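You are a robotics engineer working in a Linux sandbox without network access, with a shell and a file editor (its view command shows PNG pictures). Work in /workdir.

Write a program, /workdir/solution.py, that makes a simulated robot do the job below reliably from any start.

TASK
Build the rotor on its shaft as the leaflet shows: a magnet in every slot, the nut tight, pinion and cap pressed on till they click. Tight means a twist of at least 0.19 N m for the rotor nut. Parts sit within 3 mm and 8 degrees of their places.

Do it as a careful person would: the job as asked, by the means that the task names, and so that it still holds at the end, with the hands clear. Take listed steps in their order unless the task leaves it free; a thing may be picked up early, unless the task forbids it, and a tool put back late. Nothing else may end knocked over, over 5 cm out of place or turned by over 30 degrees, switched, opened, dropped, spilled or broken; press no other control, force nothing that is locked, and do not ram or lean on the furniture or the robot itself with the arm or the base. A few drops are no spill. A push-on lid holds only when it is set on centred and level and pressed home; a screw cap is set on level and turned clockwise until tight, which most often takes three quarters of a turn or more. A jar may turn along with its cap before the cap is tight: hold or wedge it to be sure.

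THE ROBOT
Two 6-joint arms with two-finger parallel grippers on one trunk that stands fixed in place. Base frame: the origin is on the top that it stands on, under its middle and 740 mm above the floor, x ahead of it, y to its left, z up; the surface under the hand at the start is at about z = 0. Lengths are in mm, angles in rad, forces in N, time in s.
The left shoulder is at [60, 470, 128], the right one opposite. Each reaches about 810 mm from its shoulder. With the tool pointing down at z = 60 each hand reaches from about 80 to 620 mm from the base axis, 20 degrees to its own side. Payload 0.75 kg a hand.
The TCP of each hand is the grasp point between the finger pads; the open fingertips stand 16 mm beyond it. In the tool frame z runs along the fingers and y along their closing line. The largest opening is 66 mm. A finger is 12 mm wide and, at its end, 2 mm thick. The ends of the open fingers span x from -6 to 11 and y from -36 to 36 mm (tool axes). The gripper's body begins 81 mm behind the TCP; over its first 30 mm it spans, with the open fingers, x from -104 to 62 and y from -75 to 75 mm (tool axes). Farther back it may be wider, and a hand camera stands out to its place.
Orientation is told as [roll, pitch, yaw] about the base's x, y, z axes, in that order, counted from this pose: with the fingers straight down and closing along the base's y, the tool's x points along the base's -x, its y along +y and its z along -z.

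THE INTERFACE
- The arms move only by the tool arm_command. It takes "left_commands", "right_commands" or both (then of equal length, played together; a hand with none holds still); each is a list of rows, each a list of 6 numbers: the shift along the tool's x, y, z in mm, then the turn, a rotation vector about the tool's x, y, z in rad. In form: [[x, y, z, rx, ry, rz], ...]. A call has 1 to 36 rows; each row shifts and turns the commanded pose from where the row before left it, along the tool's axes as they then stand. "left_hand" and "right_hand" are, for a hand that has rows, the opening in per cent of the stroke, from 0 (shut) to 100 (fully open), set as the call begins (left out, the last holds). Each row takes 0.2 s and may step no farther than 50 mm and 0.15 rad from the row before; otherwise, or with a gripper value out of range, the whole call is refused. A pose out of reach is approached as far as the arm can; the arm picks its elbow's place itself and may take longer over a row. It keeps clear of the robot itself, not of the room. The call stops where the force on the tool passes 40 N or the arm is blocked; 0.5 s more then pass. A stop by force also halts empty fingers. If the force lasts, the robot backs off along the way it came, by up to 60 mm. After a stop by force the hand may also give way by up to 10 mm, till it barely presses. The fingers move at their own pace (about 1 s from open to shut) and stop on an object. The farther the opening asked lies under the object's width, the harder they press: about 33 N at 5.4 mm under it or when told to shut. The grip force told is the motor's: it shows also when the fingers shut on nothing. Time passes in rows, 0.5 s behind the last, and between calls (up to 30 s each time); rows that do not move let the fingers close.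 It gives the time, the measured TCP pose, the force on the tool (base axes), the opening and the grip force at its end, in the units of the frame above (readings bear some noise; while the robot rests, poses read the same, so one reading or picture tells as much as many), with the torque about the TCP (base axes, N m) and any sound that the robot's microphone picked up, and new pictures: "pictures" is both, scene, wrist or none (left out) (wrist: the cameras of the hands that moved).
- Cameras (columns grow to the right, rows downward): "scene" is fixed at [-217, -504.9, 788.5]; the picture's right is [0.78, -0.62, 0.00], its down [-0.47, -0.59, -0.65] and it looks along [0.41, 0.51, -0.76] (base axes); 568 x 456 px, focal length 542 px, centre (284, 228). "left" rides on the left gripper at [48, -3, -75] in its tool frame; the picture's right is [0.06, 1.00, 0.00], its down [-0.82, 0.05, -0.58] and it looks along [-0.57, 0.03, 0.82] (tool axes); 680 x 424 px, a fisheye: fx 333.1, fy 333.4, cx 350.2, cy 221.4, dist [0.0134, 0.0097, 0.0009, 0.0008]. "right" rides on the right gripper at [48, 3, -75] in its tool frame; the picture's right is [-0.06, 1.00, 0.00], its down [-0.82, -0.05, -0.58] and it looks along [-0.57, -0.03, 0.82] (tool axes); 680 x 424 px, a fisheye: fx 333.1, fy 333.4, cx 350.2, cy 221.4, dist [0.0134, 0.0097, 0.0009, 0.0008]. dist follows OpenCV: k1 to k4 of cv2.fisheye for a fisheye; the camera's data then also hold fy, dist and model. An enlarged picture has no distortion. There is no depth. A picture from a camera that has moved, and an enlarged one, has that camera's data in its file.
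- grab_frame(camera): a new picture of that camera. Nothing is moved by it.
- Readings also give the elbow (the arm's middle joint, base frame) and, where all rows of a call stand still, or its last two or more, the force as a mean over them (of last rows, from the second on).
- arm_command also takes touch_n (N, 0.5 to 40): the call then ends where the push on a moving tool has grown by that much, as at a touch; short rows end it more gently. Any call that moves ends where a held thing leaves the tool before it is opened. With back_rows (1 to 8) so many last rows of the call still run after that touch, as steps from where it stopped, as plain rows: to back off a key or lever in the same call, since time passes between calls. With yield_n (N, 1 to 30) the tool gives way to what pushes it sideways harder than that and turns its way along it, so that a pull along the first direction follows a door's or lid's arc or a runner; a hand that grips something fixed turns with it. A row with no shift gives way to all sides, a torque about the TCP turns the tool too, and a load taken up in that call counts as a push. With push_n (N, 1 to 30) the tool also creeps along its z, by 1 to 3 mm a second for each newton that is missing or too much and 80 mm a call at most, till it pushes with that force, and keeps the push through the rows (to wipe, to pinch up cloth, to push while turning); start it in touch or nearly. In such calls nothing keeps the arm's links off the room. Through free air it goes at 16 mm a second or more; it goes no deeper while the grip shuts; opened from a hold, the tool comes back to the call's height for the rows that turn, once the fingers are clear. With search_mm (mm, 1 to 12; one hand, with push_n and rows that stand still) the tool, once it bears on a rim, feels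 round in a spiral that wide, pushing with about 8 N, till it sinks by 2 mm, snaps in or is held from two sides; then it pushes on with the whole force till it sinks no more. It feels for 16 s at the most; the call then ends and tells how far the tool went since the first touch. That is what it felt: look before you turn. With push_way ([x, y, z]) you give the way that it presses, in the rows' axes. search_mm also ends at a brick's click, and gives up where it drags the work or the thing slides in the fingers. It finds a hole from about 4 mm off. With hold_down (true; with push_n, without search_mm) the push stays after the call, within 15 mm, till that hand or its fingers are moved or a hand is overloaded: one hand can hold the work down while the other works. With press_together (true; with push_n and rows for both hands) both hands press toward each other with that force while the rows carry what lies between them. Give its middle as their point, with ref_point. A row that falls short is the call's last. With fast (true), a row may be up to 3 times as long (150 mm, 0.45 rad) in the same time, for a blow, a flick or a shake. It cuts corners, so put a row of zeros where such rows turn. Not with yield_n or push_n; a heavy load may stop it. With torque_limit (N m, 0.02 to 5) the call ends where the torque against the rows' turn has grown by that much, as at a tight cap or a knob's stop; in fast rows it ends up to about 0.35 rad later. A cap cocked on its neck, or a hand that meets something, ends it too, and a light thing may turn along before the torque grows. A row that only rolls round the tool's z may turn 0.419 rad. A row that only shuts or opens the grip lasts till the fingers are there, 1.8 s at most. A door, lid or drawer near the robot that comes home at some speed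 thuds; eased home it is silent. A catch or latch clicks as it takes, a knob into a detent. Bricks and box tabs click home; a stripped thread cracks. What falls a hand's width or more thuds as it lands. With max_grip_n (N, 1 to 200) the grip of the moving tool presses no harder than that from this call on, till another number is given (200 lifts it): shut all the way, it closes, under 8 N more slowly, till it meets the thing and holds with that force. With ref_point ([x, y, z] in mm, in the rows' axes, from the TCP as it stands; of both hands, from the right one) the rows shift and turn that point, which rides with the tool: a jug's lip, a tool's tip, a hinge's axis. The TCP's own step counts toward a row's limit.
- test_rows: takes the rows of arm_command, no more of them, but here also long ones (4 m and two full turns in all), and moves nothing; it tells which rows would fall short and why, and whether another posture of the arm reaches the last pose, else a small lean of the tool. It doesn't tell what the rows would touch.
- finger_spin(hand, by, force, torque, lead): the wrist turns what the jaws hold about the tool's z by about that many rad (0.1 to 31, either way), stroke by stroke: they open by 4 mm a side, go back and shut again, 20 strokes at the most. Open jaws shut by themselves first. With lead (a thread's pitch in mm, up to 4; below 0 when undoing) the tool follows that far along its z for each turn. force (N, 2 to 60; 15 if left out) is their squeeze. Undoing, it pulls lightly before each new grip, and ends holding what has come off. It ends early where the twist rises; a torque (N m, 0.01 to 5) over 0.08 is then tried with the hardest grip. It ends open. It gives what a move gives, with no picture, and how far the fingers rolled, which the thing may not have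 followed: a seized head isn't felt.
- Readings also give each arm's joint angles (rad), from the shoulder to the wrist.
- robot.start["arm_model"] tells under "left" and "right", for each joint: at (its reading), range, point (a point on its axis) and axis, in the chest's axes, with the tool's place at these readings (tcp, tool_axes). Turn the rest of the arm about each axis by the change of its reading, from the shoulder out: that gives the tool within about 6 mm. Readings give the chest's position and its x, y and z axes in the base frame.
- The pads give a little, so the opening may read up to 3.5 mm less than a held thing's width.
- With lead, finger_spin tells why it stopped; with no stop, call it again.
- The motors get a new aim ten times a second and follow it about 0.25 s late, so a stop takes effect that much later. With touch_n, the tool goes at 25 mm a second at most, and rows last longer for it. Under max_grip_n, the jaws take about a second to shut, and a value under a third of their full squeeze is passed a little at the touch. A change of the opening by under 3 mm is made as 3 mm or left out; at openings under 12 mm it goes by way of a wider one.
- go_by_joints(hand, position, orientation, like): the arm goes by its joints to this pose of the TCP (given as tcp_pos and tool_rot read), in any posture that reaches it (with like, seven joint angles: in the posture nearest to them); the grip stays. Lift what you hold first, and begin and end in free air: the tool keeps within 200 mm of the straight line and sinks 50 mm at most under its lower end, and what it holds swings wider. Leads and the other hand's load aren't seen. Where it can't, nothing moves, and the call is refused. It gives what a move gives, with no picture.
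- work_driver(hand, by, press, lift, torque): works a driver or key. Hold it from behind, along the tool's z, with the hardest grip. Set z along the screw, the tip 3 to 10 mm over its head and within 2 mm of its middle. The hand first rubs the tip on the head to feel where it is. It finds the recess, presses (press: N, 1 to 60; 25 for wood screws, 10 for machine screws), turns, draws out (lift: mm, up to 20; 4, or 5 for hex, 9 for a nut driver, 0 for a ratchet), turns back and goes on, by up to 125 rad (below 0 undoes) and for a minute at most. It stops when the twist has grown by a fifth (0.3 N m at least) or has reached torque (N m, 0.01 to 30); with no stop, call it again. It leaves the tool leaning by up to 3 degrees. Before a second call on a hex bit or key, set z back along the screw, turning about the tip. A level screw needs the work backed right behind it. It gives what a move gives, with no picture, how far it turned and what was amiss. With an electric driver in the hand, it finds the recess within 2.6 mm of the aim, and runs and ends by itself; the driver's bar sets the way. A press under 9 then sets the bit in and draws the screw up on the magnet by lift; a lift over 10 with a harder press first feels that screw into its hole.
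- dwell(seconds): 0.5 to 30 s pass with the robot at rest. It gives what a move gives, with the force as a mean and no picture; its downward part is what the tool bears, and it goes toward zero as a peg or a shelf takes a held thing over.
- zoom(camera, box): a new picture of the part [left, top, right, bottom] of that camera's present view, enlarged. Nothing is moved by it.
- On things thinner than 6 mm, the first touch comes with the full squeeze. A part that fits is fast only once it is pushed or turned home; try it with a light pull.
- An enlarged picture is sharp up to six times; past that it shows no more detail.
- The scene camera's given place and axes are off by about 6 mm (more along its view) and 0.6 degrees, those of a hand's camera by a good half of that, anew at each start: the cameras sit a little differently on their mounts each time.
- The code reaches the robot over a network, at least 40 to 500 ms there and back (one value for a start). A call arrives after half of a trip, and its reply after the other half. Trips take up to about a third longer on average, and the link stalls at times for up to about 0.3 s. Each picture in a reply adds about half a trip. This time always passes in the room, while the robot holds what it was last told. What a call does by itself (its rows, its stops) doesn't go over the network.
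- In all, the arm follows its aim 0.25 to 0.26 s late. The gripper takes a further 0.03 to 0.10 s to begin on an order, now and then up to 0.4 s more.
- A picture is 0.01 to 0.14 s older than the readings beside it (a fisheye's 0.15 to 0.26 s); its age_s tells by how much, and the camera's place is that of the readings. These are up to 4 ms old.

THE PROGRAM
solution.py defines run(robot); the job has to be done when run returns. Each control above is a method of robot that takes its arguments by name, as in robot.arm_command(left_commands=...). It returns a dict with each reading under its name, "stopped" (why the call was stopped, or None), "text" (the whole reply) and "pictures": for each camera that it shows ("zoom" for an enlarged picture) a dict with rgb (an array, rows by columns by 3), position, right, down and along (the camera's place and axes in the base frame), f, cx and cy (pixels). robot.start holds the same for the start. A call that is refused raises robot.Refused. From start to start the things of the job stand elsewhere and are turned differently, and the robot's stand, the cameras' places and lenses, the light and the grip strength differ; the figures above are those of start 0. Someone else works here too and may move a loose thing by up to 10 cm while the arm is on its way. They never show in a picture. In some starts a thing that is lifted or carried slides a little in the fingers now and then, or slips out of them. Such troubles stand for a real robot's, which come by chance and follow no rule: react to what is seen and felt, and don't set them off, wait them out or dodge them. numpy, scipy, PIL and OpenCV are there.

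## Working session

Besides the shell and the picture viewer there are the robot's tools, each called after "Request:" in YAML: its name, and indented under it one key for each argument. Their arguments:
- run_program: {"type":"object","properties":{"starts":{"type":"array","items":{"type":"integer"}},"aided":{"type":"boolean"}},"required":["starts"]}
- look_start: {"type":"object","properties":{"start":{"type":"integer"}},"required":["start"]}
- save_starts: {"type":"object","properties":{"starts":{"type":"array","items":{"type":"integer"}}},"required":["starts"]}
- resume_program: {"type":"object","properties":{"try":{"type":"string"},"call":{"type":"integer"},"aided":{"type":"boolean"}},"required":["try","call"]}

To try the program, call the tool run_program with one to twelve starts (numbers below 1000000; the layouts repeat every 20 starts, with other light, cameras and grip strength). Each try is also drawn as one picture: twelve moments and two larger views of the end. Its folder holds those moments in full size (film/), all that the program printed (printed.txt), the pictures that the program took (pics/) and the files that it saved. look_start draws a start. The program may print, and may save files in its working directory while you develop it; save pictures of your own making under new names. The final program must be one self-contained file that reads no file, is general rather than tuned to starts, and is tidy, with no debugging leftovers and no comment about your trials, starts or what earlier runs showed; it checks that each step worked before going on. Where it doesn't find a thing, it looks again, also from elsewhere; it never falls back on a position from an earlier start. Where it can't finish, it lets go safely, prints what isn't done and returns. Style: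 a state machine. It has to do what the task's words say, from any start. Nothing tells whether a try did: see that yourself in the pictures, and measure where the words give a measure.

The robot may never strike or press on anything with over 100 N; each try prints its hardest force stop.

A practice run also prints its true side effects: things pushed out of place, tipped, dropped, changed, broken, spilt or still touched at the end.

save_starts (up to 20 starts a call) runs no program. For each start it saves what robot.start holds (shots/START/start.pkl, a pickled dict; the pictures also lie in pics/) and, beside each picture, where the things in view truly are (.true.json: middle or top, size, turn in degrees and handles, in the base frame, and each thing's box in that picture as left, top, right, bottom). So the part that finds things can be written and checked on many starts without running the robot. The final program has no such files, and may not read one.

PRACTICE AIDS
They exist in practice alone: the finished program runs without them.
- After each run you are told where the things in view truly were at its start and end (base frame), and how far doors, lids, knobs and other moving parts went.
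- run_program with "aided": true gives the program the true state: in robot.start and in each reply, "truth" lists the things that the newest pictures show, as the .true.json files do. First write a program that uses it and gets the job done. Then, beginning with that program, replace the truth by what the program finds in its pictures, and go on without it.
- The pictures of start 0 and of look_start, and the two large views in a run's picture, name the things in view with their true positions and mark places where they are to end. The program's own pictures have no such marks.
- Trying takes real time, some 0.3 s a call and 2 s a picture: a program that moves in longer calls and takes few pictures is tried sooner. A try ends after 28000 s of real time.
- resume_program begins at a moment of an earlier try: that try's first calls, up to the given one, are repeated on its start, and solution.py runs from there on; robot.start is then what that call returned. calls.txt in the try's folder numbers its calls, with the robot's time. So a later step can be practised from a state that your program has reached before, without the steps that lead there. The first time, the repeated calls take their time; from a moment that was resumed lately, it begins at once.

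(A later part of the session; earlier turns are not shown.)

```bash
cd /workdir && for s in 56 53 41 50 45 57; do echo "== $s"; python3 sm.py 036_start$s | cut -c1-520 | grep -v "^ *[0-9]* [a-z]* @[0-9]*/[0-9]*s m([^)]*) su[0-9]* sh[0-9-]* z[0-9.-]*$"; done; cat sm.py
```

```text
== 56
036_start56
 9 mag @232/521s m(0.6,0.0) su1 m(-0.0,-0.0) su6 sh8 z0.0
 12 mag @288/633s m(-0.2,1.6) su1 m(0.1,-0.5) su10 sh9 z-0.1
 15 rin @377/804s <382:the fingers missed the ring> RECOVER@382 SURVEY@384 F143:h0.62 F144:h0.62 F145:h0.62 F146:h0.62 F147:h0.35 F148:h0.32 <401:the ring does not show in the fingers> RECOVER@401 F149:h0.62 F150:h0.62 F151:h0.62 F152:h0.62 F153:h0.35 F154:h0.27 <405:the ring does not show in the fingers> RECOVER@405 PUT_BACK@407 F155:b0.20 m(0.4,-0.2) su8 sh-0 z-0.2
 16 nut @435/945s m(-0.2,0.1) su6 sh6 <500:arm_command stopped in row 26 (left hand): the torque grew by the amou> [[0.2, 0.3, 0.3, 0.31, 0.36, 0.39, 0.37]] z-0.2
 17 pin @512/1089s m(0.4,0.3) su4 sh1 z0.9 PRESS@543 <556:arm_command None heard: snap> z-0.3
 18 bea @559/1180s m(0.2,-0.0) su2 sh14 F197:f0.42 F198:f0.25 F199:f0.50 F200:f0.57 F201:f0.40 <588:the bearing is not on its seat> RECOVER@588 SURVEY@589 F202:b0.06 F203:b0.08 SURVEY@602 F204:b0.06 F205:b0.07 SURVEY@615 F206:b0.04 F207:b0.06 F208:b0.07 SURVEY@631 SURVEY@640 F209:b0.07 F210:b0.08 F211:b0.06 SURVEY@655 SURVEY@663 SURVEY@672 SURVEY@680 <680:no bearing is to be found> GIVE_UP@680 FINISH@682
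== 53
036_start53
 8 cor @201/405s m(-0.5,0.4) su0 m(0.1,-0.0) su1 m(-0.2,0.3) su-1 m(-0.5,0.0) su4 sh3 z0.1
 15 rin @385/730s m(-0.1,-0.0) su3 m(0.6,0.2) su6 sh0 z-0.1
 16 nut @422/799s <428:the fingers met something beside the nut> RECOVER@428 SURVEY@429 <440:arm_command None right hand out of reach, approached as far as the arm> <440:the right arm was stopped> RECOVER@440 SURVEY@441 m(-0.3,0.0) su6 sh6 <476:arm_command None right hand out of reach, approached as far as the arm> <479:arm_command None right hand out of reach, approached as far as the arm> <485:arm_command None right hand out of reach, approached as far as the arm> <488:arm_command None right hand out of reach, ap
== 41
036_start41
 0 rin @0/0s F011:b0.04 SURVEY@43 F014:h0.72 F018:f1.00 <64:the seat of the ring does not show> RECOVER@64 F022:f1.00 <72:the seat of the ring does not show> RECOVER@72 F026:f1.00 <79:the seat of the ring does not show> RECOVER@79 PUT_BACK@81 F029:h0.65 F030:h0.65 F031:h0.59 F032:h0.65 F033:h0.26 F034:h0.58 <93:the ring does not show in the fingers> RECOVER@93 F035:h0.64 F036:h0.64 F037:h0.62 F038:h0.64 F039:h0.28 F040:h0.58 <97:the ring does not show in the fingers> RECOVER@97 F041:h0.66 F042:h0.66 F043:h0.64 F044
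== 50
036_start50
 0 rin @0/0s F002:f0.36 m(0.3,-0.4) su7 sh1 z-0.2
 3 mag @104/228s m(0.2,0.4) su1 m(-0.2,0.1) su10 sh10 z0.0
 7 mag @184/382s F074:h0.72 F077:h0.70 m(-0.2,0.4) su8 sh10 F081:f0.15 F082:f0.24 z0.0
 16 nut @385/771s m(-0.0,-0.2) su3 m(0.0,0.1) su4 sh9 <459:arm_command stopped in row 3 (left hand): the torque grew by the amoun> [[0.17, 0.25, 0.27, 0.29, 0.27, 0.35, 0.38, 0.39]] z0.4
 17 pin @472/904s m(0.2,0.1) su9 sh0 z0.7 PRESS@492 <499:arm_command None heard: snap> z-0.3
 18 bea @502/963s F183:f0.37 <513:the seat of the bearing does not show> RECOVER@513 F185:f0.00 <517:the seat of the bearing does not show> RECOVER@517 F187:f0.00 <521:the seat of the bearing does not show> RECOVER@521 PUT_BACK@523 F191:f0.34 <538:the seat of the bearing does not show> RECOVER@538 F193:f0.00 <542:the seat of the bearing does not show> RECOVER@542 F195:f0.00 <546:the seat of the bearing does not show> RECOVER@546 PUT_BACK@548 <553:there is no way to a pose> RECOVER@553 SURVEY@554 F199:f0.00 <570:the
== 45
036_start45
 9 mag @213/445s m(-0.1,0.4) su3 m(-0.2,-0.5) su6 sh9 z0.0
 16 nut @355/732s m(0.2,-0.3) su6 sh6 <418:arm_command stopped in row 26 (left hand): the torque grew by the amou> [[0.17, 0.29, 0.36, 0.38, 0.36, 0.41]] z0.8
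 17 pin @429/852s m(0.3,0.3) su9 sh1 z1.0 PRESS@448 z1.1 PRESS@455 <460:arm_command None heard: snap> z0.2
 18 bea @463/919s F173:f0.00 <472:the seat of the bearing does not show> RECOVER@472 F175:f0.00 <476:the seat of the bearing does not show> RECOVER@476 F177:f0.00 <480:the seat of the bearing does not show> RECOVER@480 PUT_BACK@482 F178:b0.06 SURVEY@489 F179:b0.08 F180:b0.07 F181:b0.10 m(0.4,-0.3) su3 sh13 z12.9 PRESS@522 z0.2
 19 cap @529/1064s m(-0.5,-0.1) su8 sh1 z1.7 PRESS@549 <555:arm_command None heard: snap> z1.5 PRESS@556 z1.0 PRESS@564 <568:arm_command stopped in row 6 (right hand): the force on the tool passe> z1.1 PRESS@571 <576:arm_command stopped in row 5 (right hand): the force on the tool passe> z1.0
 20  @579/1154s FINISH@579
== 57
036_start57
 0 rin @0/0s F007:f0.34 F008:f0.30 F009:f0.17 F010:f0.15 F011:f0.19 F012:f0.17 F013:f0.16 F014:f0.13 F015:f0.12 F016:f0.14 F017:f0.13 F018:f0.55 F019:f0.41 m(0.3,-0.2) su8 sh1 z0.1
 5 mag @145/321s m(-0.1,0.0) su8 sh9 F069:f0.62 z0.2
 6 mag @162/364s m(0.1,-0.2) su6 sh9 F078:f0.31 F079:f0.26 z0.0
 7 mag @183/413s m(-0.2,-0.2) su9 sh11 F089:f0.31 F090:f0.26 z0.0
 10 mag @247/556s m(0.5,-0.2) su1 m(-0.0,-0.2) su6 sh9 z-0.0
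 16 nut @398/863s m(0.3,0.5) su7 sh6 <460:arm_command stopped in row 36 (left hand): the torque grew by the amou> [[0.14, 0.28, 0.32, 0.33, 0.35, 0.35, 0.38, 0.35, 0.32, 0.46]] z-0.1
 17 pin @475/995s m(0.3,-0.3) su10 sh1 z1.0 PRESS@506 z0.9 PRESS@515 <522:arm_command None heard: snap> z-0.1
 18 bea @525/1097s m(0.1,0.1) su2 sh13 z13.4 PRESS@544 z0.3
 19 cap @551/1152s m(0.4,-0.4) su8 sh1 z1.4 PRESS@569 <579:arm_command None heard: snap> z-0.1
 20  @582/1214s FINISH@582
# sm.py RUN : one line per step
import sys,glob,re
for f in sorted(glob.glob('/workdir/runs/'+sys.argv[1]+'*/out.txt')):
    print(f.split('/')[-2]); line=''; cur=None; lo=int(sys.argv[2]) if len(sys.argv)>2 else 0
    for l in open(f):
        w=l.split()
        if len(w)<3 or not w[0].isdigit():
            if 'Error' in l or 'Trouble:' in l: line+=' !!'+l.strip()[:150]
            continue
        if w[2].isupper() and len(w)>3 and w[3].isdigit():
            if w[3]!=cur:
                if line and int(cur)>=lo: print(line)
                cur=w[3]; line=' %s %s @%s/%ds'%(w[3],w[4][:3] if len(w)>4 else '',w[0],float(w[1]))
            if w[2] not in 'CHOOSE FIND PICK CARRY ENTER LOWER SCREW TIGHTEN INSPECT PREPARE': line+=' %s@%s'%(w[2],w[0])
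        elif w[2]=='=':
            v=[float(x) for x in re.findall(r'-?\d+\.?\d*(?:e-?\d+)?',' '.join(w[4:]))]
            if w[3]=='miss': line+=' m(%.1f,%.1f)'%tuple(v)
            elif w[3]=='check': line+=' z%.1f'%v[2] if v else ' NOCHECK'
            elif w[3]=='note': line+=' ['+' '.join(w[4:])+']'
            else: line+=' %s%.0f'%(w[3][:2],v[0])
        elif w[2]=='see' and w[-1]=='FAIL': line+=' F%s:%s%s'%(w[3],w[5][0],w[7][1:])
        elif w[2] in('TROUBLE','TEXT','REFUSED'): line+=' <%s:%s>'%(w[0],' '.join(w[3:])[:70])
    print(line)
```

```bash
cd /workdir && cat show.py && cat src/d_vision.py src/e_eye.py
```

```text
# show.py RUNGLOB cols size n n n ... -> /tmp/a.png (measure overlays by number)
import sys,glob,cv2,numpy as np
from off0 import save
ims=[]
for run in sorted(glob.glob('/workdir/runs/'+sys.argv[1]+'*')):
  for n in sys.argv[4:]:
    for f in sorted(glob.glob(run+'/m/'+('map*' if n=='map' else '*_%03d'%int(n))+'.jpg')):
        im=cv2.imread(f)[...,::-1]; s=int(sys.argv[3]); ims.append(cv2.resize(im,(s,s*im.shape[0]//im.shape[1]),interpolation=cv2.INTER_AREA))
save(ims,'/tmp/a.png',int(sys.argv[2]))


# ---------------------------------------------------------------- measuring in pictures

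class Picture:
    """A picture and its lens. Points and poses are given in the camera's axes."""

    def __init__(self, data):
        self.rgb = data["rgb"]
        axes = np.column_stack([data["right"], data["down"], data["along"]])
        self.pose = frame(data["position"], rot(rotvec(axes)))
        self.focal = np.array([data["f"], data.get("fy") or data["f"]])
        self.centre = np.array([data["cx"], data["cy"]]) - 0.5
        self.dist = data["dist"] if data.get("model") == "fisheye" else None
        self.smooth = cv2.GaussianBlur(self.rgb.astype(np.float32), (0, 0), 0.9)
        self.clear = np.ones(self.rgb.shape[:2], np.uint8)

    def project(self, points):
        points = np.asarray(points, float)
        if self.dist is None:
            return self.centre + self.focal * points[..., :2] / np.maximum(points[..., 2:], 1)
        off = np.linalg.norm(points[..., :2], axis=-1, keepdims=True) + 1e-9
        angle = np.arctan2(off, points[..., 2:])
        bent = angle * np.polyval([*self.dist[::-1], 1], angle ** 2)
        return self.centre + self.focal * bent * points[..., :2] / off

    def cover(self, points):
        """Mark what the convex body with these corners hides."""
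        hull = cv2.convexHull(np.clip(self.project(points), -3e4, 3e4).astype(np.int32))
        cv2.fillConvexPoly(self.clear, hull, 0)

    def sample(self, image, pixels, border=cv2.BORDER_REPLICATE):
        pixels = pixels.astype(np.float32)
        return cv2.remap(image, pixels[..., 0], pixels[..., 1], cv2.INTER_LINEAR, borderMode=border)

    def sees(self, pixels):
        return self.sample(self.clear, pixels, cv2.BORDER_CONSTANT) > 0

    def flatten(self, plane, xs, ys):
        """The picture laid on a plane (rows along its y), and where it is in view."""
        x, y = np.meshgrid(xs, ys)
        pixels = self.project(apply(plane, np.dstack([x, y, 0 * x])))
        shrink = (xs[1] - xs[0]) * self.focal[0] / norm(apply(plane, [xs.mean(), ys.mean(), 0]))
        image = self.smooth if self.dist is None else self.rgb.astype(np.float32)
        if shrink > 2:
            image = cv2.GaussianBlur(image, (0, 0), 0.4 * shrink)
        return self.sample(image, pixels), self.sees(pixels)


BINS = 24


def edge_maps(image, seen):
    """For each direction across an edge, how well each pixel shows an edge that brightens that way."""
    image = np.sqrt(image + 10) * 16
    gx, gy = (cv2.Sobel(image, cv2.CV_32F, dx, 1 - dx, scale=0.25) for dx in (1, 0))
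    strongest = (gx ** 2 + gy ** 2).argmax(2)[..., None]
    gx, gy = (np.take_along_axis(g, strongest, 2)[..., 0] for g in (gx, gy))
    size = np.hypot(gx, gy) + 1e-6
    weight = size ** 2 / (size ** 2 + 100) * cv2.erode(seen.astype(np.uint8), np.ones((3, 3)))
    maps = []
    for angle in 2 * np.pi * np.arange(BINS) / BINS:
        along = np.maximum((gx * np.cos(angle) + gy * np.sin(angle)) / size, 0).astype(np.float32)
        maps.append(cv2.GaussianBlur(weight * along ** 8, (0, 0), 0.9))
    return maps + [maps[i] + maps[(i + BINS // 2) % BINS] for i in range(BINS)]


def match(picture, shape, guess, reach, turn, scales=(1.0,)):
    """The poses near a guess at which the shape's face lies best on the picture's edges, and their turns.

    There is one for each scale, the best first.
    """
    step = float(np.clip(shape.radius / 60, 0.15, 0.8))
    slack = int(reach / step) + 1
    half = slack + int(np.abs(shape.face[:, :2]).max() * 1.42 * max(scales) / step) + 2
    grid = step * np.arange(-half, half + 1)
    plane = guess @ frame((0, 0, shape.level))
    maps = edge_maps(*picture.flatten(plane, grid, grid))
    eye = inv(guess)[:3, 3]
    turn = min(turn, shape.period / 2)
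    best = {scale: (-1.0,) for scale in scales}
    for yaw in np.linspace(-turn, turn, 2 * int(turn * shape.radius / (2.5 * step) + 0.5) + 1):
        edges = shape.shown(moved(upright(0, 0, 0, yaw), shape.face), eye)
        sink = (eye[2] - shape.level) / (eye[2] - edges[:, 2:3])
        places = eye[:2] + (edges[:, :2] - eye[:2]) * sink
        across = np.arctan2(edges[:, 4], edges[:, 3]) + np.where(edges[:, 6] < 0, -np.pi / 2, np.pi / 2)
        layers = np.round(across / (2 * np.pi) * BINS).astype(int) % BINS + BINS * (edges[:, 6] == 0)
        for scale in scales:
            corners = np.round(places * scale / step).astype(int) + half - slack
            score = np.zeros((2 * slack + 1,) * 2, np.float32)
            for layer, (x, y) in zip(layers.tolist(), np.clip(corners, 0, 2 * (half - slack)).tolist()):
                score += maps[layer][y:y + 2 * slack + 1, x:x + 2 * slack + 1]
            _, peak, _, place = cv2.minMaxLoc(score)
            best[scale] = max(best[scale], (peak / len(edges), yaw, scale, place))
    results = []
    for _, yaw, scale, place in sorted(best.values(), reverse=True):
        found = plane @ upright(*(step * (np.array(place) - slack)), 0, yaw)
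        found[:3, 3] /= scale
        results.append((found @ frame((0, 0, -shape.level)), yaw))
    return results


def edge_offsets(picture, pixels, normals, bright, reach):
    """How far along its normal each pixel is from the likeliest edge within its reach, and which have one."""
    steps = np.arange(-np.ceil(reach.max()) - 2, np.ceil(reach.max()) + 2.1, 0.5)
    line = pixels[:, None] + steps[None, :, None] * normals[:, None]
    aside = normals[:, None, ::-1] * [1, -1]
    profile = np.sqrt(sum(picture.sample(picture.smooth, line + k * aside) for k in (-1.5, 0, 1.5)) / 3 + 10)
    slope = 16 * (profile[:, 3:] ** 2 - profile[:, :-3] ** 2) / (2 * profile.mean(1, keepdims=True))
    size, places = np.linalg.norm(slope, axis=2), (steps[3:] + steps[:-3]) / 2
    low, mid, high = size[:, :-2], size[:, 1:-1], size[:, 2:]
    away = places[1:-1] / reach[:, None]
    peaks = (mid >= low) & (mid > high) & (mid > 4) & (np.abs(away) < 1)
    peaks &= slope[:, 1:-1].sum(2) * bright[:, None] >= 0
    score = peaks * np.sqrt(mid) * np.exp(-away ** 2)
    pick = np.arange(len(pixels)), score.argmax(1)
    fine = 0.25 * (low - high)[pick] / np.minimum((low - 2 * mid + high)[pick], -1e-6)
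    return places[1:-1][pick[1]] + fine, peaks[pick]


class Fit:
    """A shape fitted to a pinhole picture's edges, from a start pose and a prior with a covariance.

    pose: the result; twist and spread: its offset from the prior and its covariance; surprise: that offset's
    square in standard deviations;
    seen: the share of the edges in view; quality: the share of those that lie on an edge of the picture.
    """

    def __init__(self, picture, shape, prior, covariance, start):
        self.twist, self.spread = between(prior, start), covariance
        self.seen = self.quality = self.surprise = 0.0
        stiffness = np.linalg.inv(covariance)
        for turn, slack in enumerate(np.minimum((1.2, 0.8, 0.6, 0.45, 0.3, 0.25, 0.25), shape.grain)):
            self.pose = prior @ nudge(self.twist)
            edges = shape.shown(shape.face if turn < 2 else shape.edges, inv(self.pose)[:3, 3])
            offsets, found, rows, scale = self.compare(picture, edges, slack, turn >= 2)
            if found.sum() < 8:
                return
            noise = 0.1 + 0.3 * slack
            misses, step = offsets[found] / scale, np.zeros(6)
            rows = rows[found] / scale
            for width in (1.0, 0.5, 0.3):
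                weights = 1 / (1 + ((misses - rows @ step) / (width * slack)) ** 2) / noise ** 2
                self.spread = np.linalg.inv((rows.T * weights) @ rows + stiffness)
                step = self.spread @ (rows.T @ (weights * misses) - stiffness @ self.twist)
            self.twist = between(prior, self.pose @ nudge(step))
        self.pose = prior @ nudge(self.twist)
        self.seen = len(found) / len(edges)
        self.surprise = self.twist @ stiffness @ self.twist
        self.quality = np.sum(np.abs(misses - rows @ step) < max(0.14, 0.6 / scale)) / len(found)

    def compare(self, picture, edges, slack, widen):
        """For the edge points in view: offsets in pixels, which were found, their Jacobian, pixels per mm."""
        points = apply(self.pose, edges[:, :3])
        pixels = picture.project(points)
        along = picture.project(apply(self.pose, edges[:, :3] + 0.1 * edges[:, 3:6])) - pixels
        normals = along[:, ::-1] * [1, -1] / (np.linalg.norm(along, axis=1, keepdims=True) + 1e-9)
        pull = np.c_[normals, -(normals * points[:, :2]).sum(1) / points[:, 2]] * picture.focal[0] / points[:, 2:]
        pull = pull @ self.pose[:3, :3]
        rows = np.c_[pull, np.cross(edges[:, :3], pull)]
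        scale = picture.focal[0] / np.median(points[:, 2])
        doubt = 3 * np.sqrt(((rows @ self.spread) * rows).sum(1)) * widen
        reach = np.maximum(slack * scale, 1.5) + np.minimum(doubt, 2 * scale)
        ends = pixels[:, None] + (reach + 2)[:, None, None] * normals[:, None] * np.array([[-1], [1]])
        use = picture.sees(ends).all(1)
        if not use.any():
            return np.zeros(0), np.zeros(0, bool), rows[use], scale
        return *edge_offsets(picture, pixels[use], normals[use], edges[use, 6], reach[use]), rows[use], scale


# ---------------------------------------------------------------- an arm that corrects itself by its camera

BENCH, FIXED, HELD = "bench", "fixture", "hand"
JOINT_DRIFT = 0.004


class Eye(Drive):
    """Keeps a Kalman filter on the joints' offsets (6), the camera's mount (6) and the fixture's place (3)."""

    def __init__(self, robot, side):
        super().__init__(robot, side)
        self.lens = inv(self.chain.pose(self.joints)) @ Picture(robot.start["pictures"][side]).pose
        self.looked_from = self.joints
        self.forget()

    def forget(self):
        self.offsets, self.mount, self.fixture = np.zeros(6), self.lens.copy(), np.eye(4)
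        self.doubt = np.diag(np.square([0.01] + [0.03] * 5 + [3] * 3 + [0.006] * 3 + [30, 30, 0.2]))

    def hand(self, joints=None):
        """Where the hand truly is, as far as that is known."""
        return self.chain.pose((self.joints if joints is None else joints) + self.offsets)

    def camera(self, picture=None):
        return self.hand(picture and picture.joints) @ self.mount

    def develop(self, data):
        picture = Picture(data)
        picture.joints = self.chain.solve(picture.pose @ inv(self.lens), self.joints)
        travel = norm(picture.joints - self.looked_from)
        self.doubt[:6, :6] += np.eye(6) * (JOINT_DRIFT ** 2 * travel + 0.0003 ** 2)
        self.looked_from = picture.joints
        return picture

    def sight(self, picture, base, place, change=np.zeros(15)):
        """The pose in the camera's axes of a thing with this place on the bench, the fixture or the hand."""
        hand = self.chain.pose(picture.joints + self.offsets + change[:6])
        bases = {BENCH: np.eye(4), FIXED: slid(self.fixture, *change[12:]), HELD: hand}
        return inv(hand @ self.mount @ nudge(change[6:12])) @ bases[base] @ place

    def measure(self, picture, shape, base, place, own, reach=0, turn=0, scales=(1.0,), least=0.6):
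        """Fit a shape near a place and learn from it. Gives its place, or None.

        own: by how much the place is in doubt, as shifts and turns in the base's axes;
        reach, turn and scales: how widely to search for it first.
        """
        starts = [(self.sight(picture, base, place), 0)]
        if reach:
            starts = match(picture, shape, starts[0][0], reach, turn, scales)
            if turn > 0.3:
                place = place @ upright(0, 0, 0, starts[0][1])
        prior = self.sight(picture, base, place)
        slopes = np.transpose([between(prior, self.sight(picture, base, place, 1e-4 * e)) for e in np.eye(15)]) / 1e-4
        own = np.kron(np.eye(2), place[:3, :3].T) * own
        covariance = slopes @ self.doubt @ slopes.T + own @ own.T
        fits = [Fit(picture, shape, prior, covariance, start) for start, _ in starts]
        fit = max(fits, key=lambda fit: fit.quality - 0.005 * fit.surprise)
        if fit.quality < least or fit.seen < 0.15 or fit.surprise > 60:
            return None
        gain = self.doubt @ slopes.T @ np.linalg.inv(covariance)
        change = gain @ fit.twist
        self.doubt -= gain @ (covariance - fit.spread) @ gain.T
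        self.offsets += change[:6]
        self.mount = self.mount @ nudge(change[6:12])
        self.fixture = slid(self.fixture, *change[12:])
        return inv(self.sight(picture, base, np.eye(4))) @ fit.pose
```

```bash
cd /workdir && cat src/g_hand.py src/b_arm.py
```

```text
# ---------------------------------------------------------------- an arm that is told true poses

# The hand's body as boxes in its own axes: x from, x to, half width, height of the underside.
BODY = [(-62, -30, 25, 84), (-48, 40, 75, 86), (40, 60, 45, 100), (60, 115, 35, 104)]
EXACT = [0.03] * 3 + [3e-4] * 3
SCALES = (0.92, 0.96, 1.0, 1.04, 1.08)
FINE_SCALES = (0.96, 0.98, 1.0, 1.02, 1.04)


def clearance(hand, opening, posts):
    """The least distance of a hand from upright posts (x, y, radius, top)."""
    fingers = [(-8.4 - 0.2 * top, 1.7 + 0.3 * top, opening / 2 + 1.6 + 0.45 * top, foot)
               for foot, top in ((0, 8), (8, 20), (20, 45), (45, 70))]
    low, high, half, under = np.array(fingers + BODY, float).T[..., None]
    x, y = ((posts[:, :2] - hand[:2, 3]) @ rot([0, 0, yaw_of(hand)])[:2, :2]).T
    x = x - under * np.tan(between(upright(0, 0, 0, yaw_of(hand)), hand)[4])
    beside = np.hypot(np.maximum(np.maximum(low - x, x - high), 0), np.maximum(np.abs(y) - half, 0)) - posts[:, 2]
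    return np.maximum(beside, hand[2, 3] + under - posts[:, 3]).min()


def drum(pose, radius, foot, top):
    """The corners of an upright cylinder."""
    return apply(pose, np.vstack([arc(radius, z, count=24)[:, :3] for z in (foot, top)]))


class Arm(Eye):
    """Moves the hand to true poses, and looks."""

    def __init__(self, robot, side):
        super().__init__(robot, side)
        self.sign = 1 if side == "left" else -1
        self.shoulder = self.chain.points[0, :2]
        self.wide = Picture(robot.start["pictures"][side])
        self.hub = np.array([200.0, 150.0 * self.sign])
        self.parking = upright(230, 380 * self.sign, 264, -self.sign * np.pi / 2)

    def posture(self, pose):
        joints = self.chain.posture(pose) - self.offsets
        joints[ROLL] = wrap(joints[ROLL])
        if self.chain.room(joints) < 0:
            raise Trouble("a pose is out of reach")
        return joints

    def facing(self, x, y, z, roll=0.0):
        """The upright pose at a place in which the wrist has about this roll."""
        dx, dy = np.array([x, y]) - self.shoulder
        return upright(x, y, z, np.arctan2(dy, dx) + roll * np.sign(self.chain.axes[ROLL, 2]))

    def comfort(self, poses, opening, posts):
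        """How much room the hand and the joints have in the tightest of these poses, up to 25."""
        try:
            rooms = [150 * self.chain.room(self.posture(pose)) for pose in poses]
        except Trouble:
            return -np.inf
        return min(25, *rooms, *(clearance(pose, opening, posts) for pose in poses))

    def route(self, poses, step):
        path = [self.joints]
        for pose in poses:
            path += self.chain.line(path[-1], self.posture(pose), step)
        return path[1:]

    def move(self, path, **options):
        if not self.follow(path, **options):
            raise Trouble("the %s arm was stopped" % self.side)

    def go(self, *poses, step=30, **options):
        self.move(self.route(poses, step), **options)

    def travel(self, goal, height, posts, **options):
        """Go to a pose at a safe height: straight, or by way of the hub where the hand can turn freely."""
        now = self.hand()
        first, last = (raised(pose, max(height - pose[2, 3], 0)) for pose in (now, goal))
        level = max(height, min(first[2, 3], last[2, 3]))
        turn = [self.facing(*self.hub, level, joints[ROLL]) for joints in (self.joints, self.posture(goal))]
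        best = (-np.inf, None)
        for middle in ([], turn):
            with suppress(Trouble):
                path = self.route(([first] if first[2, 3] > now[2, 3] + 2 else []) + middle + [last], 30)
                rooms = [clearance(self.hand(joints), self.width, posts) for joints in path]
                room = min(min(rooms) - min(rooms[0], rooms[-1], 25), -2)
                best = max(best, (room, path), key=lambda pair: pair[0])
        if best[1] is None:
            raise Trouble("there is no way to a pose")
        down = self.chain.line(best[1][-1], self.posture(goal), 20) if last[2, 3] > goal[2, 3] else []
        self.move(best[1] + down, **options)

    def park(self, height, posts):
        self.travel(self.parking, height, posts)

    def set_fingers(self, opening, **options):
        self.command([[0] * 6], opening, **options)

    def unfingered(self, picture):
        for body in finger_bodies(self.width):
            picture.cover(apply(inv(self.mount), body))
        return picture

    def look(self, points, fingers_too=False):
        """An enlarged picture that holds these points of the bench, as far as they are in view."""
        size = np.array(self.wide.rgb.shape[1::-1])
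        pixels = np.clip(self.wide.project(apply(inv(self.camera()), points)), 0, size)
        side = int(np.clip(np.ptp(pixels, axis=0).max(), 114, size[1]))
        corner = np.clip((pixels.min(0) + pixels.max(0) - side) / 2, 0, size - side).astype(int)
        reply = self.robot.zoom(camera=self.side, box=[*corner.tolist(), *(corner + side).tolist()])
        picture = self.develop(reply["pictures"]["zoom"])
        return picture if fingers_too else self.unfingered(picture)

    def glance(self):
        """The camera's whole view."""
        picture = self.unfingered(self.develop(self.robot.grab_frame(camera=self.side)["pictures"][self.side]))
        cv2.circle(picture.clear, tuple(picture.centre.astype(int).tolist()), 480, 0, 220)
        return picture

    def find_fingertips(self):
        shape = fingers(self.width)
        picture = self.look(apply(self.hand(), shape.edges[:, :3] * [2, 1.25, 1]), fingers_too=True)
        return self.measure(picture, shape, HELD, np.eye(4), [0.05] * 3 + [1e-3] * 3, 9, 0, SCALES) is not None


# ---------------------------------------------------------------- arms

JOINTS = [0, 1, 3, 4, 5, 6]
WAIST, SHOULDER, ELBOW, FOREARM, WRIST, ROLL = range(6)
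DOWN = np.diag([-1.0, 1.0, -1.0])
# A hand's pose is that of its fingertips' middle, with z up the fingers and the camera toward -x.
TIPS = frame((0, 0, 16), DOWN)
SOFTNESS = np.array([0, 3.8, 4.4, 0, 0, 0]) * 1e-6  # rad for each N mm


class Chain:
    """An arm's kinematics by its joint readings."""

    def __init__(self, start, side):
        model = start["arm_model"][side]
        chest = frame(start["chest position"], np.transpose(start["chest axes"]))
        self.rest = np.array(model["at"])[JOINTS]
        self.limits = np.array(model["range"])[JOINTS]
        self.points = apply(chest, model["point"])[JOINTS]
        axes = np.array(model["axis"])[JOINTS] @ chest[:3, :3].T
        self.axes = axes / np.linalg.norm(axes, axis=1, keepdims=True)
        self.hand = chest @ frame(model["tcp"], rot(rotvec(np.transpose(model["tool_axes"])))) @ TIPS

    def motion(self, joints):
        """The hand's pose and its Jacobian in base axes."""
        turn, shift, axes, points = np.eye(3), np.zeros(3), [], []
        for axis, point, angle in zip(self.axes, self.points, joints - self.rest):
            axes.append(turn @ axis)
            points.append(turn @ point + shift)
            turn = turn @ rot(axis * angle)
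            shift = points[-1] - turn @ point
        pose = frame(shift, turn) @ self.hand
        return pose, np.hstack([np.cross(axes, pose[:3, 3] - points), axes]).T

    def pose(self, joints):
        return self.motion(joints)[0]

    def solve(self, goal, joints):
        """The joint angles for a pose, found from a posture near it."""
        joints = np.array(joints, float)
        for _ in range(40):
            pose, jacobian = self.motion(joints)
            error = np.r_[goal[:3, 3] - pose[:3, 3], rotvec(goal[:3, :3] @ pose[:3, :3].T)]
            step = np.linalg.lstsq(jacobian, error, rcond=1e-9)[0]
            size = np.abs(step).max()
            joints += step * 0.4 / max(size, 0.4)
            if size < 1e-4:
                return joints
        raise Trouble("a pose is out of reach")

    def posture(self, goal):
        """The elbow-up joint angles for a hand that points roughly down."""
        reach = goal[:2, 3] - self.points[0, :2]
        now = self.hand[:2, 3] - self.points[0, :2]
        swing = wrap(np.arctan2(reach[1], reach[0]) - np.arctan2(now[1], now[0]))
        roll = wrap(yaw_of(goal) - yaw_of(self.hand) - swing)
        seed = self.rest + [swing * self.axes[0, 2], 0, 0, 0, 0, roll * self.axes[5, 2]]
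        joints = self.solve(goal, seed)
        joints[ROLL] = wrap(joints[ROLL])
        return joints

    def room(self, joints):
        """How far the joints are from their nearest end, and the elbow from being too straight."""
        return min((joints - self.limits[:, 0]).min(), (self.limits[:, 1] - joints).min(), (joints[ELBOW] - 0.2) / 2)

    def line(self, start, goal, step):
        """Joint angles that lead the hand straight from one posture to another, easing in and out."""
        a, b = self.pose(start)[:3, 3], self.pose(goal)[:3, 3]
        count = int(max(norm(b - a) / step, np.abs((goal - start) * [1, 1, 1, 1, 1, 0.7]).max() / 0.1) * 1.3) + 1
        path = []
        for t in np.arange(1, count + 1) / count:
            t -= 0.4 * np.sin(2 * np.pi * t) / (2 * np.pi)
            joints = start + t * (goal - start)
            path.append(self.solve(frame(a + t * (b - a), self.pose(joints)[:3, :3]), joints))
        return path


class Drive:
    """Moves an arm to joint readings, making up for the sag and the friction of its joints."""

    def __init__(self, robot, side):
        self.robot, self.side = robot, side
        self.chain = Chain(robot.start, side)
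        self.more_sag, self.more_play = np.zeros(6), np.zeros(6)
        self.weight, self.clicks = 0.0, 0
        self.order = None
        self.read(robot.start)

    def read(self, reply):
        side = self.side
        turn = Rotation.from_euler("xyz", reply[side + "_tool_rot"]).as_matrix() @ DOWN
        seed = np.array(reply[side + "_joint angles"])[JOINTS]
        self.joints = self.chain.solve(frame(reply[side + "_tcp_pos"], turn) @ TIPS, seed)
        self.width = reply[side + "_width"]
        self.torque = reply[side + "_ft_torque"][2]
        self.text = reply["text"]
        self.clicks += len(re.findall(r"heard:.*(?:snap|click)", self.text))
        return reply

    def aim(self, joints, way=0):
        """The command under which the joints come to these readings when they move that way (0: hold)."""
        pose, jacobian = self.chain.motion(joints)
        lever = norm(pose[:2, 3] - self.chain.points[0, :2])
        sag = np.array([0, 0.05 * lever - 2, 7, 0, 0, 0]) / 1000 - self.weight * jacobian[2] * SOFTNESS
        play = np.array([2.6, 0.022 * lever + 7, 7, 2.8, 4.5, 2.8]) / 1000
        return joints - sag - self.more_sag + way * (play + self.more_play)

    def anchor(self):
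        """Command the posture that the arm has: that takes any load off it and makes the command known."""
        pose = self.chain.pose(self.aim(self.joints)) @ inv(TIPS)
        position = np.round(pose[:3, 3], 1)
        angles = np.round(Rotation.from_matrix(pose[:3, :3] @ DOWN).as_euler("xyz"), 3)
        self.order = frame(position, Rotation.from_euler("xyz", angles).as_matrix() @ DOWN)
        with suppress(self.robot.Refused):
            self.read(self.robot.go_by_joints(hand=self.side, position=position.tolist(), orientation=angles.tolist(),
                                              like=np.insert(self.joints, 2, 0).tolist()))

    def command(self, rows, opening=None, **options):
        """Run rows. Tells whether they all ran."""
        if opening is not None:
            options[self.side + "_hand"] = float(np.clip(opening / 0.66, 0, 100))
        reply = self.read(self.robot.arm_command(**{self.side + "_commands": rows}, **options))
        done = not reply["stopped"] and "as far as the arm can" not in reply["text"]
        if not done or "push_n" in options:
            self.order = None
        return done

    def send(self, orders, **options):
        """Command a list of joint angles, one for each row."""
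        if self.order is None:
            self.anchor()
        rows = []
        for joints in orders:
            pose = self.chain.pose(joints) @ inv(TIPS)
            step = between(self.order, pose)
            for left in range(int(max(norm(step[:3]) / 48, norm(step[3:]) / 0.145)) + 1, 0, -1):
                row = between(self.order, pose) / left
                rows.append([*np.round(row[:3], 1).tolist(), *np.round(row[3:], 4).tolist()])
                self.order = self.order @ nudge(rows[-1])
        return all(self.command(part.tolist(), **options) for part in np.array_split(rows, -(-len(rows) // 36)))

    def follow(self, path, free=True, **options):
        """Run through joint readings and rest at the last, with no load on the joints' friction."""
        orders, way = [], np.zeros(6)
        for before, joints in zip([self.joints, *path], path):
            was = way
            way = np.where(np.abs(joints - before) > 1e-4, np.sign(joints - before), way)
            if way[SHOULDER] != was[SHOULDER] or not orders:
                orders.append(self.aim(before, way))
            orders.append(self.aim(joints, way))
        done = self.send(orders + orders[-1:] + [self.aim(path[-1])] * 2, **options)
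        if done and free:
            miss = np.clip(self.joints - path[-1], -0.01, 0.01) * [0, 1, 1, 0, 0.5, 0]
            self.more_sag += 0.2 * miss * (way != 0)
            self.more_play = np.clip(self.more_play - 0.12 * way * miss, -0.004, 0.008)
        return done

    def settle(self, goal, tolerance, height=1.5):
        """Correct the joints, group by group, till the hand is within tolerance sideways and height up or down."""
        jacobian = self.chain.motion(goal)[1]
        sideways = jacobian - np.outer(jacobian[:, SHOULDER], jacobian[2] / jacobian[2, SHOULDER])
        sideways *= np.array([1, 1, 0, 20, 20, 20])[:, None]
        urge = np.zeros(6)
        for attempt in range(7):
            error, wanted, ease = goal - self.joints, self.joints.copy(), 1 + attempt / 6
            urge *= urge * error > 0
            for group in ([WAIST, FOREARM], [ELBOW, WRIST], [ROLL]):
                if norm(sideways[:, group] @ error[group]) > tolerance * ease:
                    wanted[group] = goal[group] + urge[group]
            if abs(jacobian[2] @ (goal - wanted)) > height * ease:
                wanted[SHOULDER] = goal[SHOULDER] + urge[SHOULDER]
            before = self.joints
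            if (wanted == before).all() or not self.follow([wanted]):
                return
            stuck = (wanted != before) & (np.abs(self.joints - before) < 0.4 * np.abs(error))
            urge += stuck * np.clip(error, -0.0015, 0.0015)

    def twist(self, angle, pace=0.41, **options):
        """Roll the wrist clockwise, by at most pace in a row. Tells whether it went all the way."""
        if self.order is None:
            self.anchor()
        count = int(np.ceil(abs(angle) / pace))
        rows = [[0, 0, 0, 0, 0, round(angle / count, 4)]] * count if count else []
        for row in rows:
            self.order = self.order @ nudge(row)
        return all(self.command(rows[i:i + 36], **options) for i in range(0, count, 36))

    def press(self, path, force):
        """Go down through joint readings with a push straight down, which rises at the start and falls at the end."""
        way = np.sign(self.dipped(path[0], 1) - path[0])
        shares = [(path[0], 0), (path[0], 0.35), (path[0], 0.7), *((joints, 1) for joints in path + path[-1:] * 3)]
        orders = [self.aim(joints, way) - share * force * SOFTNESS * self.chain.motion(joints)[1][2]
                  for joints, share in shares]
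        self.send(orders + [(orders[-1] + self.aim(path[-1])) / 2] + [self.aim(path[-1])] * 2)
        self.anchor()

    def dipped(self, joints, depth):
        """The posture in which the shoulder alone has taken the hand this much lower."""
        return joints - np.eye(6)[SHOULDER] * depth / self.chain.motion(joints)[1][2, SHOULDER]
```

```bash
cd /workdir && python3 show.py 036_start56 3 520 193 195 196 197 199 200
```

```text
(no output)
```

View /tmp/a.png

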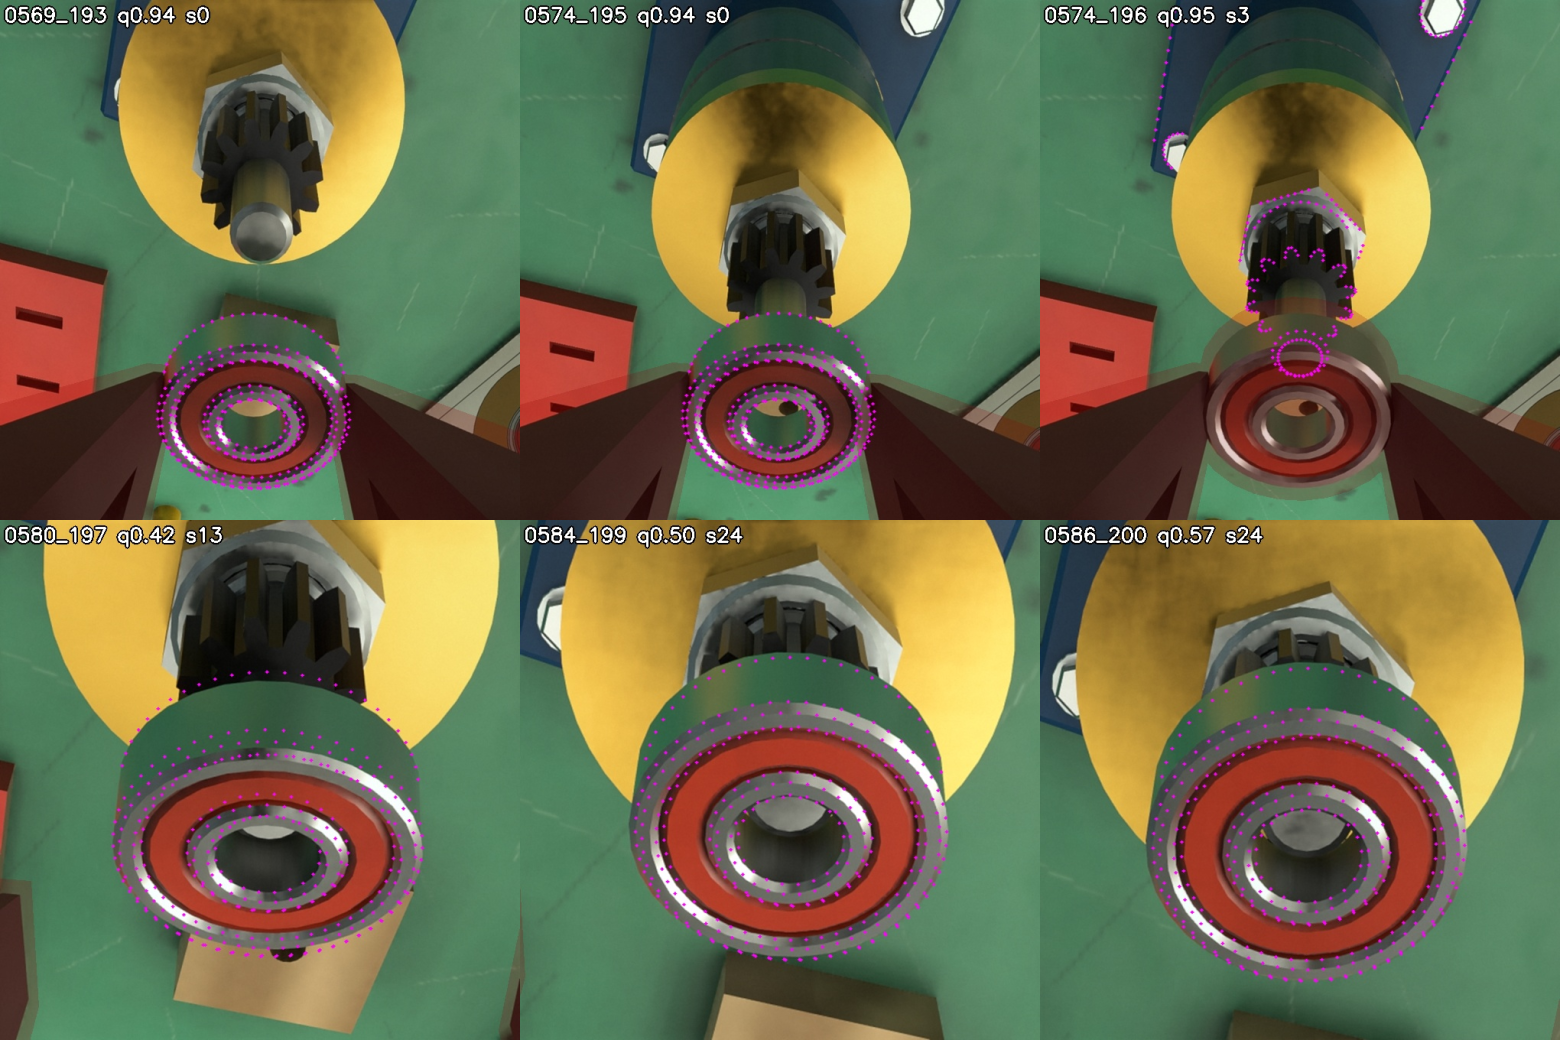

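```bash
cd /workdir && cat cl.sh && W=200 ./cl.sh 036_start56 566 590; python3 show.py 036_start50 3 520 182 183 185 191 193; cp /tmp/a.png /tmp/b.png;  python3 show.py 036_start41 3 520 13 14 15 18 29 31
```

```text
#!/bin/bash
# cl.sh RUN from to : compact log
awk -v a=${2:-0} -v b=${3:-99999} '$1+0>=a && $1+0<=b && $1 ~ /^[0-9]+$/' runs/$1*/out.txt | grep -v "${X:- mv }\|FIND\|CHOOSE\|RELEASE\|Traceback" | sed 's/  */ /g; s/\. / /g; s/\.\]/]/g; s/-0 /0 /g; s/-0\]/0]/g; s/\[ /[/g' | cut -c1-${W:-190}
 567 1200.7 see 192 l hand r15 q0.95 v0.87 s3 hand[0 0 0 0 0 0] own[-0.6 0 -0.5 0.3 -7.4 -20.7]
 567 1200.7 CARRY 18 bearing
 569 1206.6 see 193 l hand r15 q0.94 v0.86 s0 hand[0 0 0 0 0 0] own[0 0 0 0 -0.4 2.5]
 569 1206.6 see 194 l fixture r59 q0.97 v0.64 s1 hand[-1.5 -0.2 -0.8 -0.4 2.1 -0.4] own[0 0 0 0 0 0]
 569 1206.6 ENTER 18 bearing
 574 1214.4 see 195 l hand r15 q0.94 v0.85 s0 hand[0 0 0 0 0 0] own[0 0 0 0 -0.3 0.4]
 574 1214.4 see 196 l fixture r59 q0.95 v0.49 s3 hand[0.2 0.1 -0.3 0.6 3.1 0.2] own[0 0 0 0.1 0 0 ]
 575 1217.5 = miss [0.24 -0.01]
 575 1217.5 = sunk 2.278
 575 1217.5 LOWER 18 bearing
 578 1222.5 = short 13.904
 578 1222.5 INSPECT 18 bearing
 580 1224.7 see 197 l fixture r15 q0.42 v1.00 s13 FAIL
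 582 1227.7 see 198 l fixture r15 q0.25 v1.00 s6 FAIL
 584 1230.1 see 199 l fixture r15 q0.50 v1.00 s24 FAIL
 586 1232.5 see 200 l fixture r15 q0.57 v1.00 s24 FAIL
 588 1234.9 see 201 l fixture r15 q0.40 v1.00 s16 FAIL
 588 1234.9 TROUBLE the bearing is not on its seat
 588 1234.9 RECOVER 18 bearing
 589 1236.2 SURVEY 18 bearing
```

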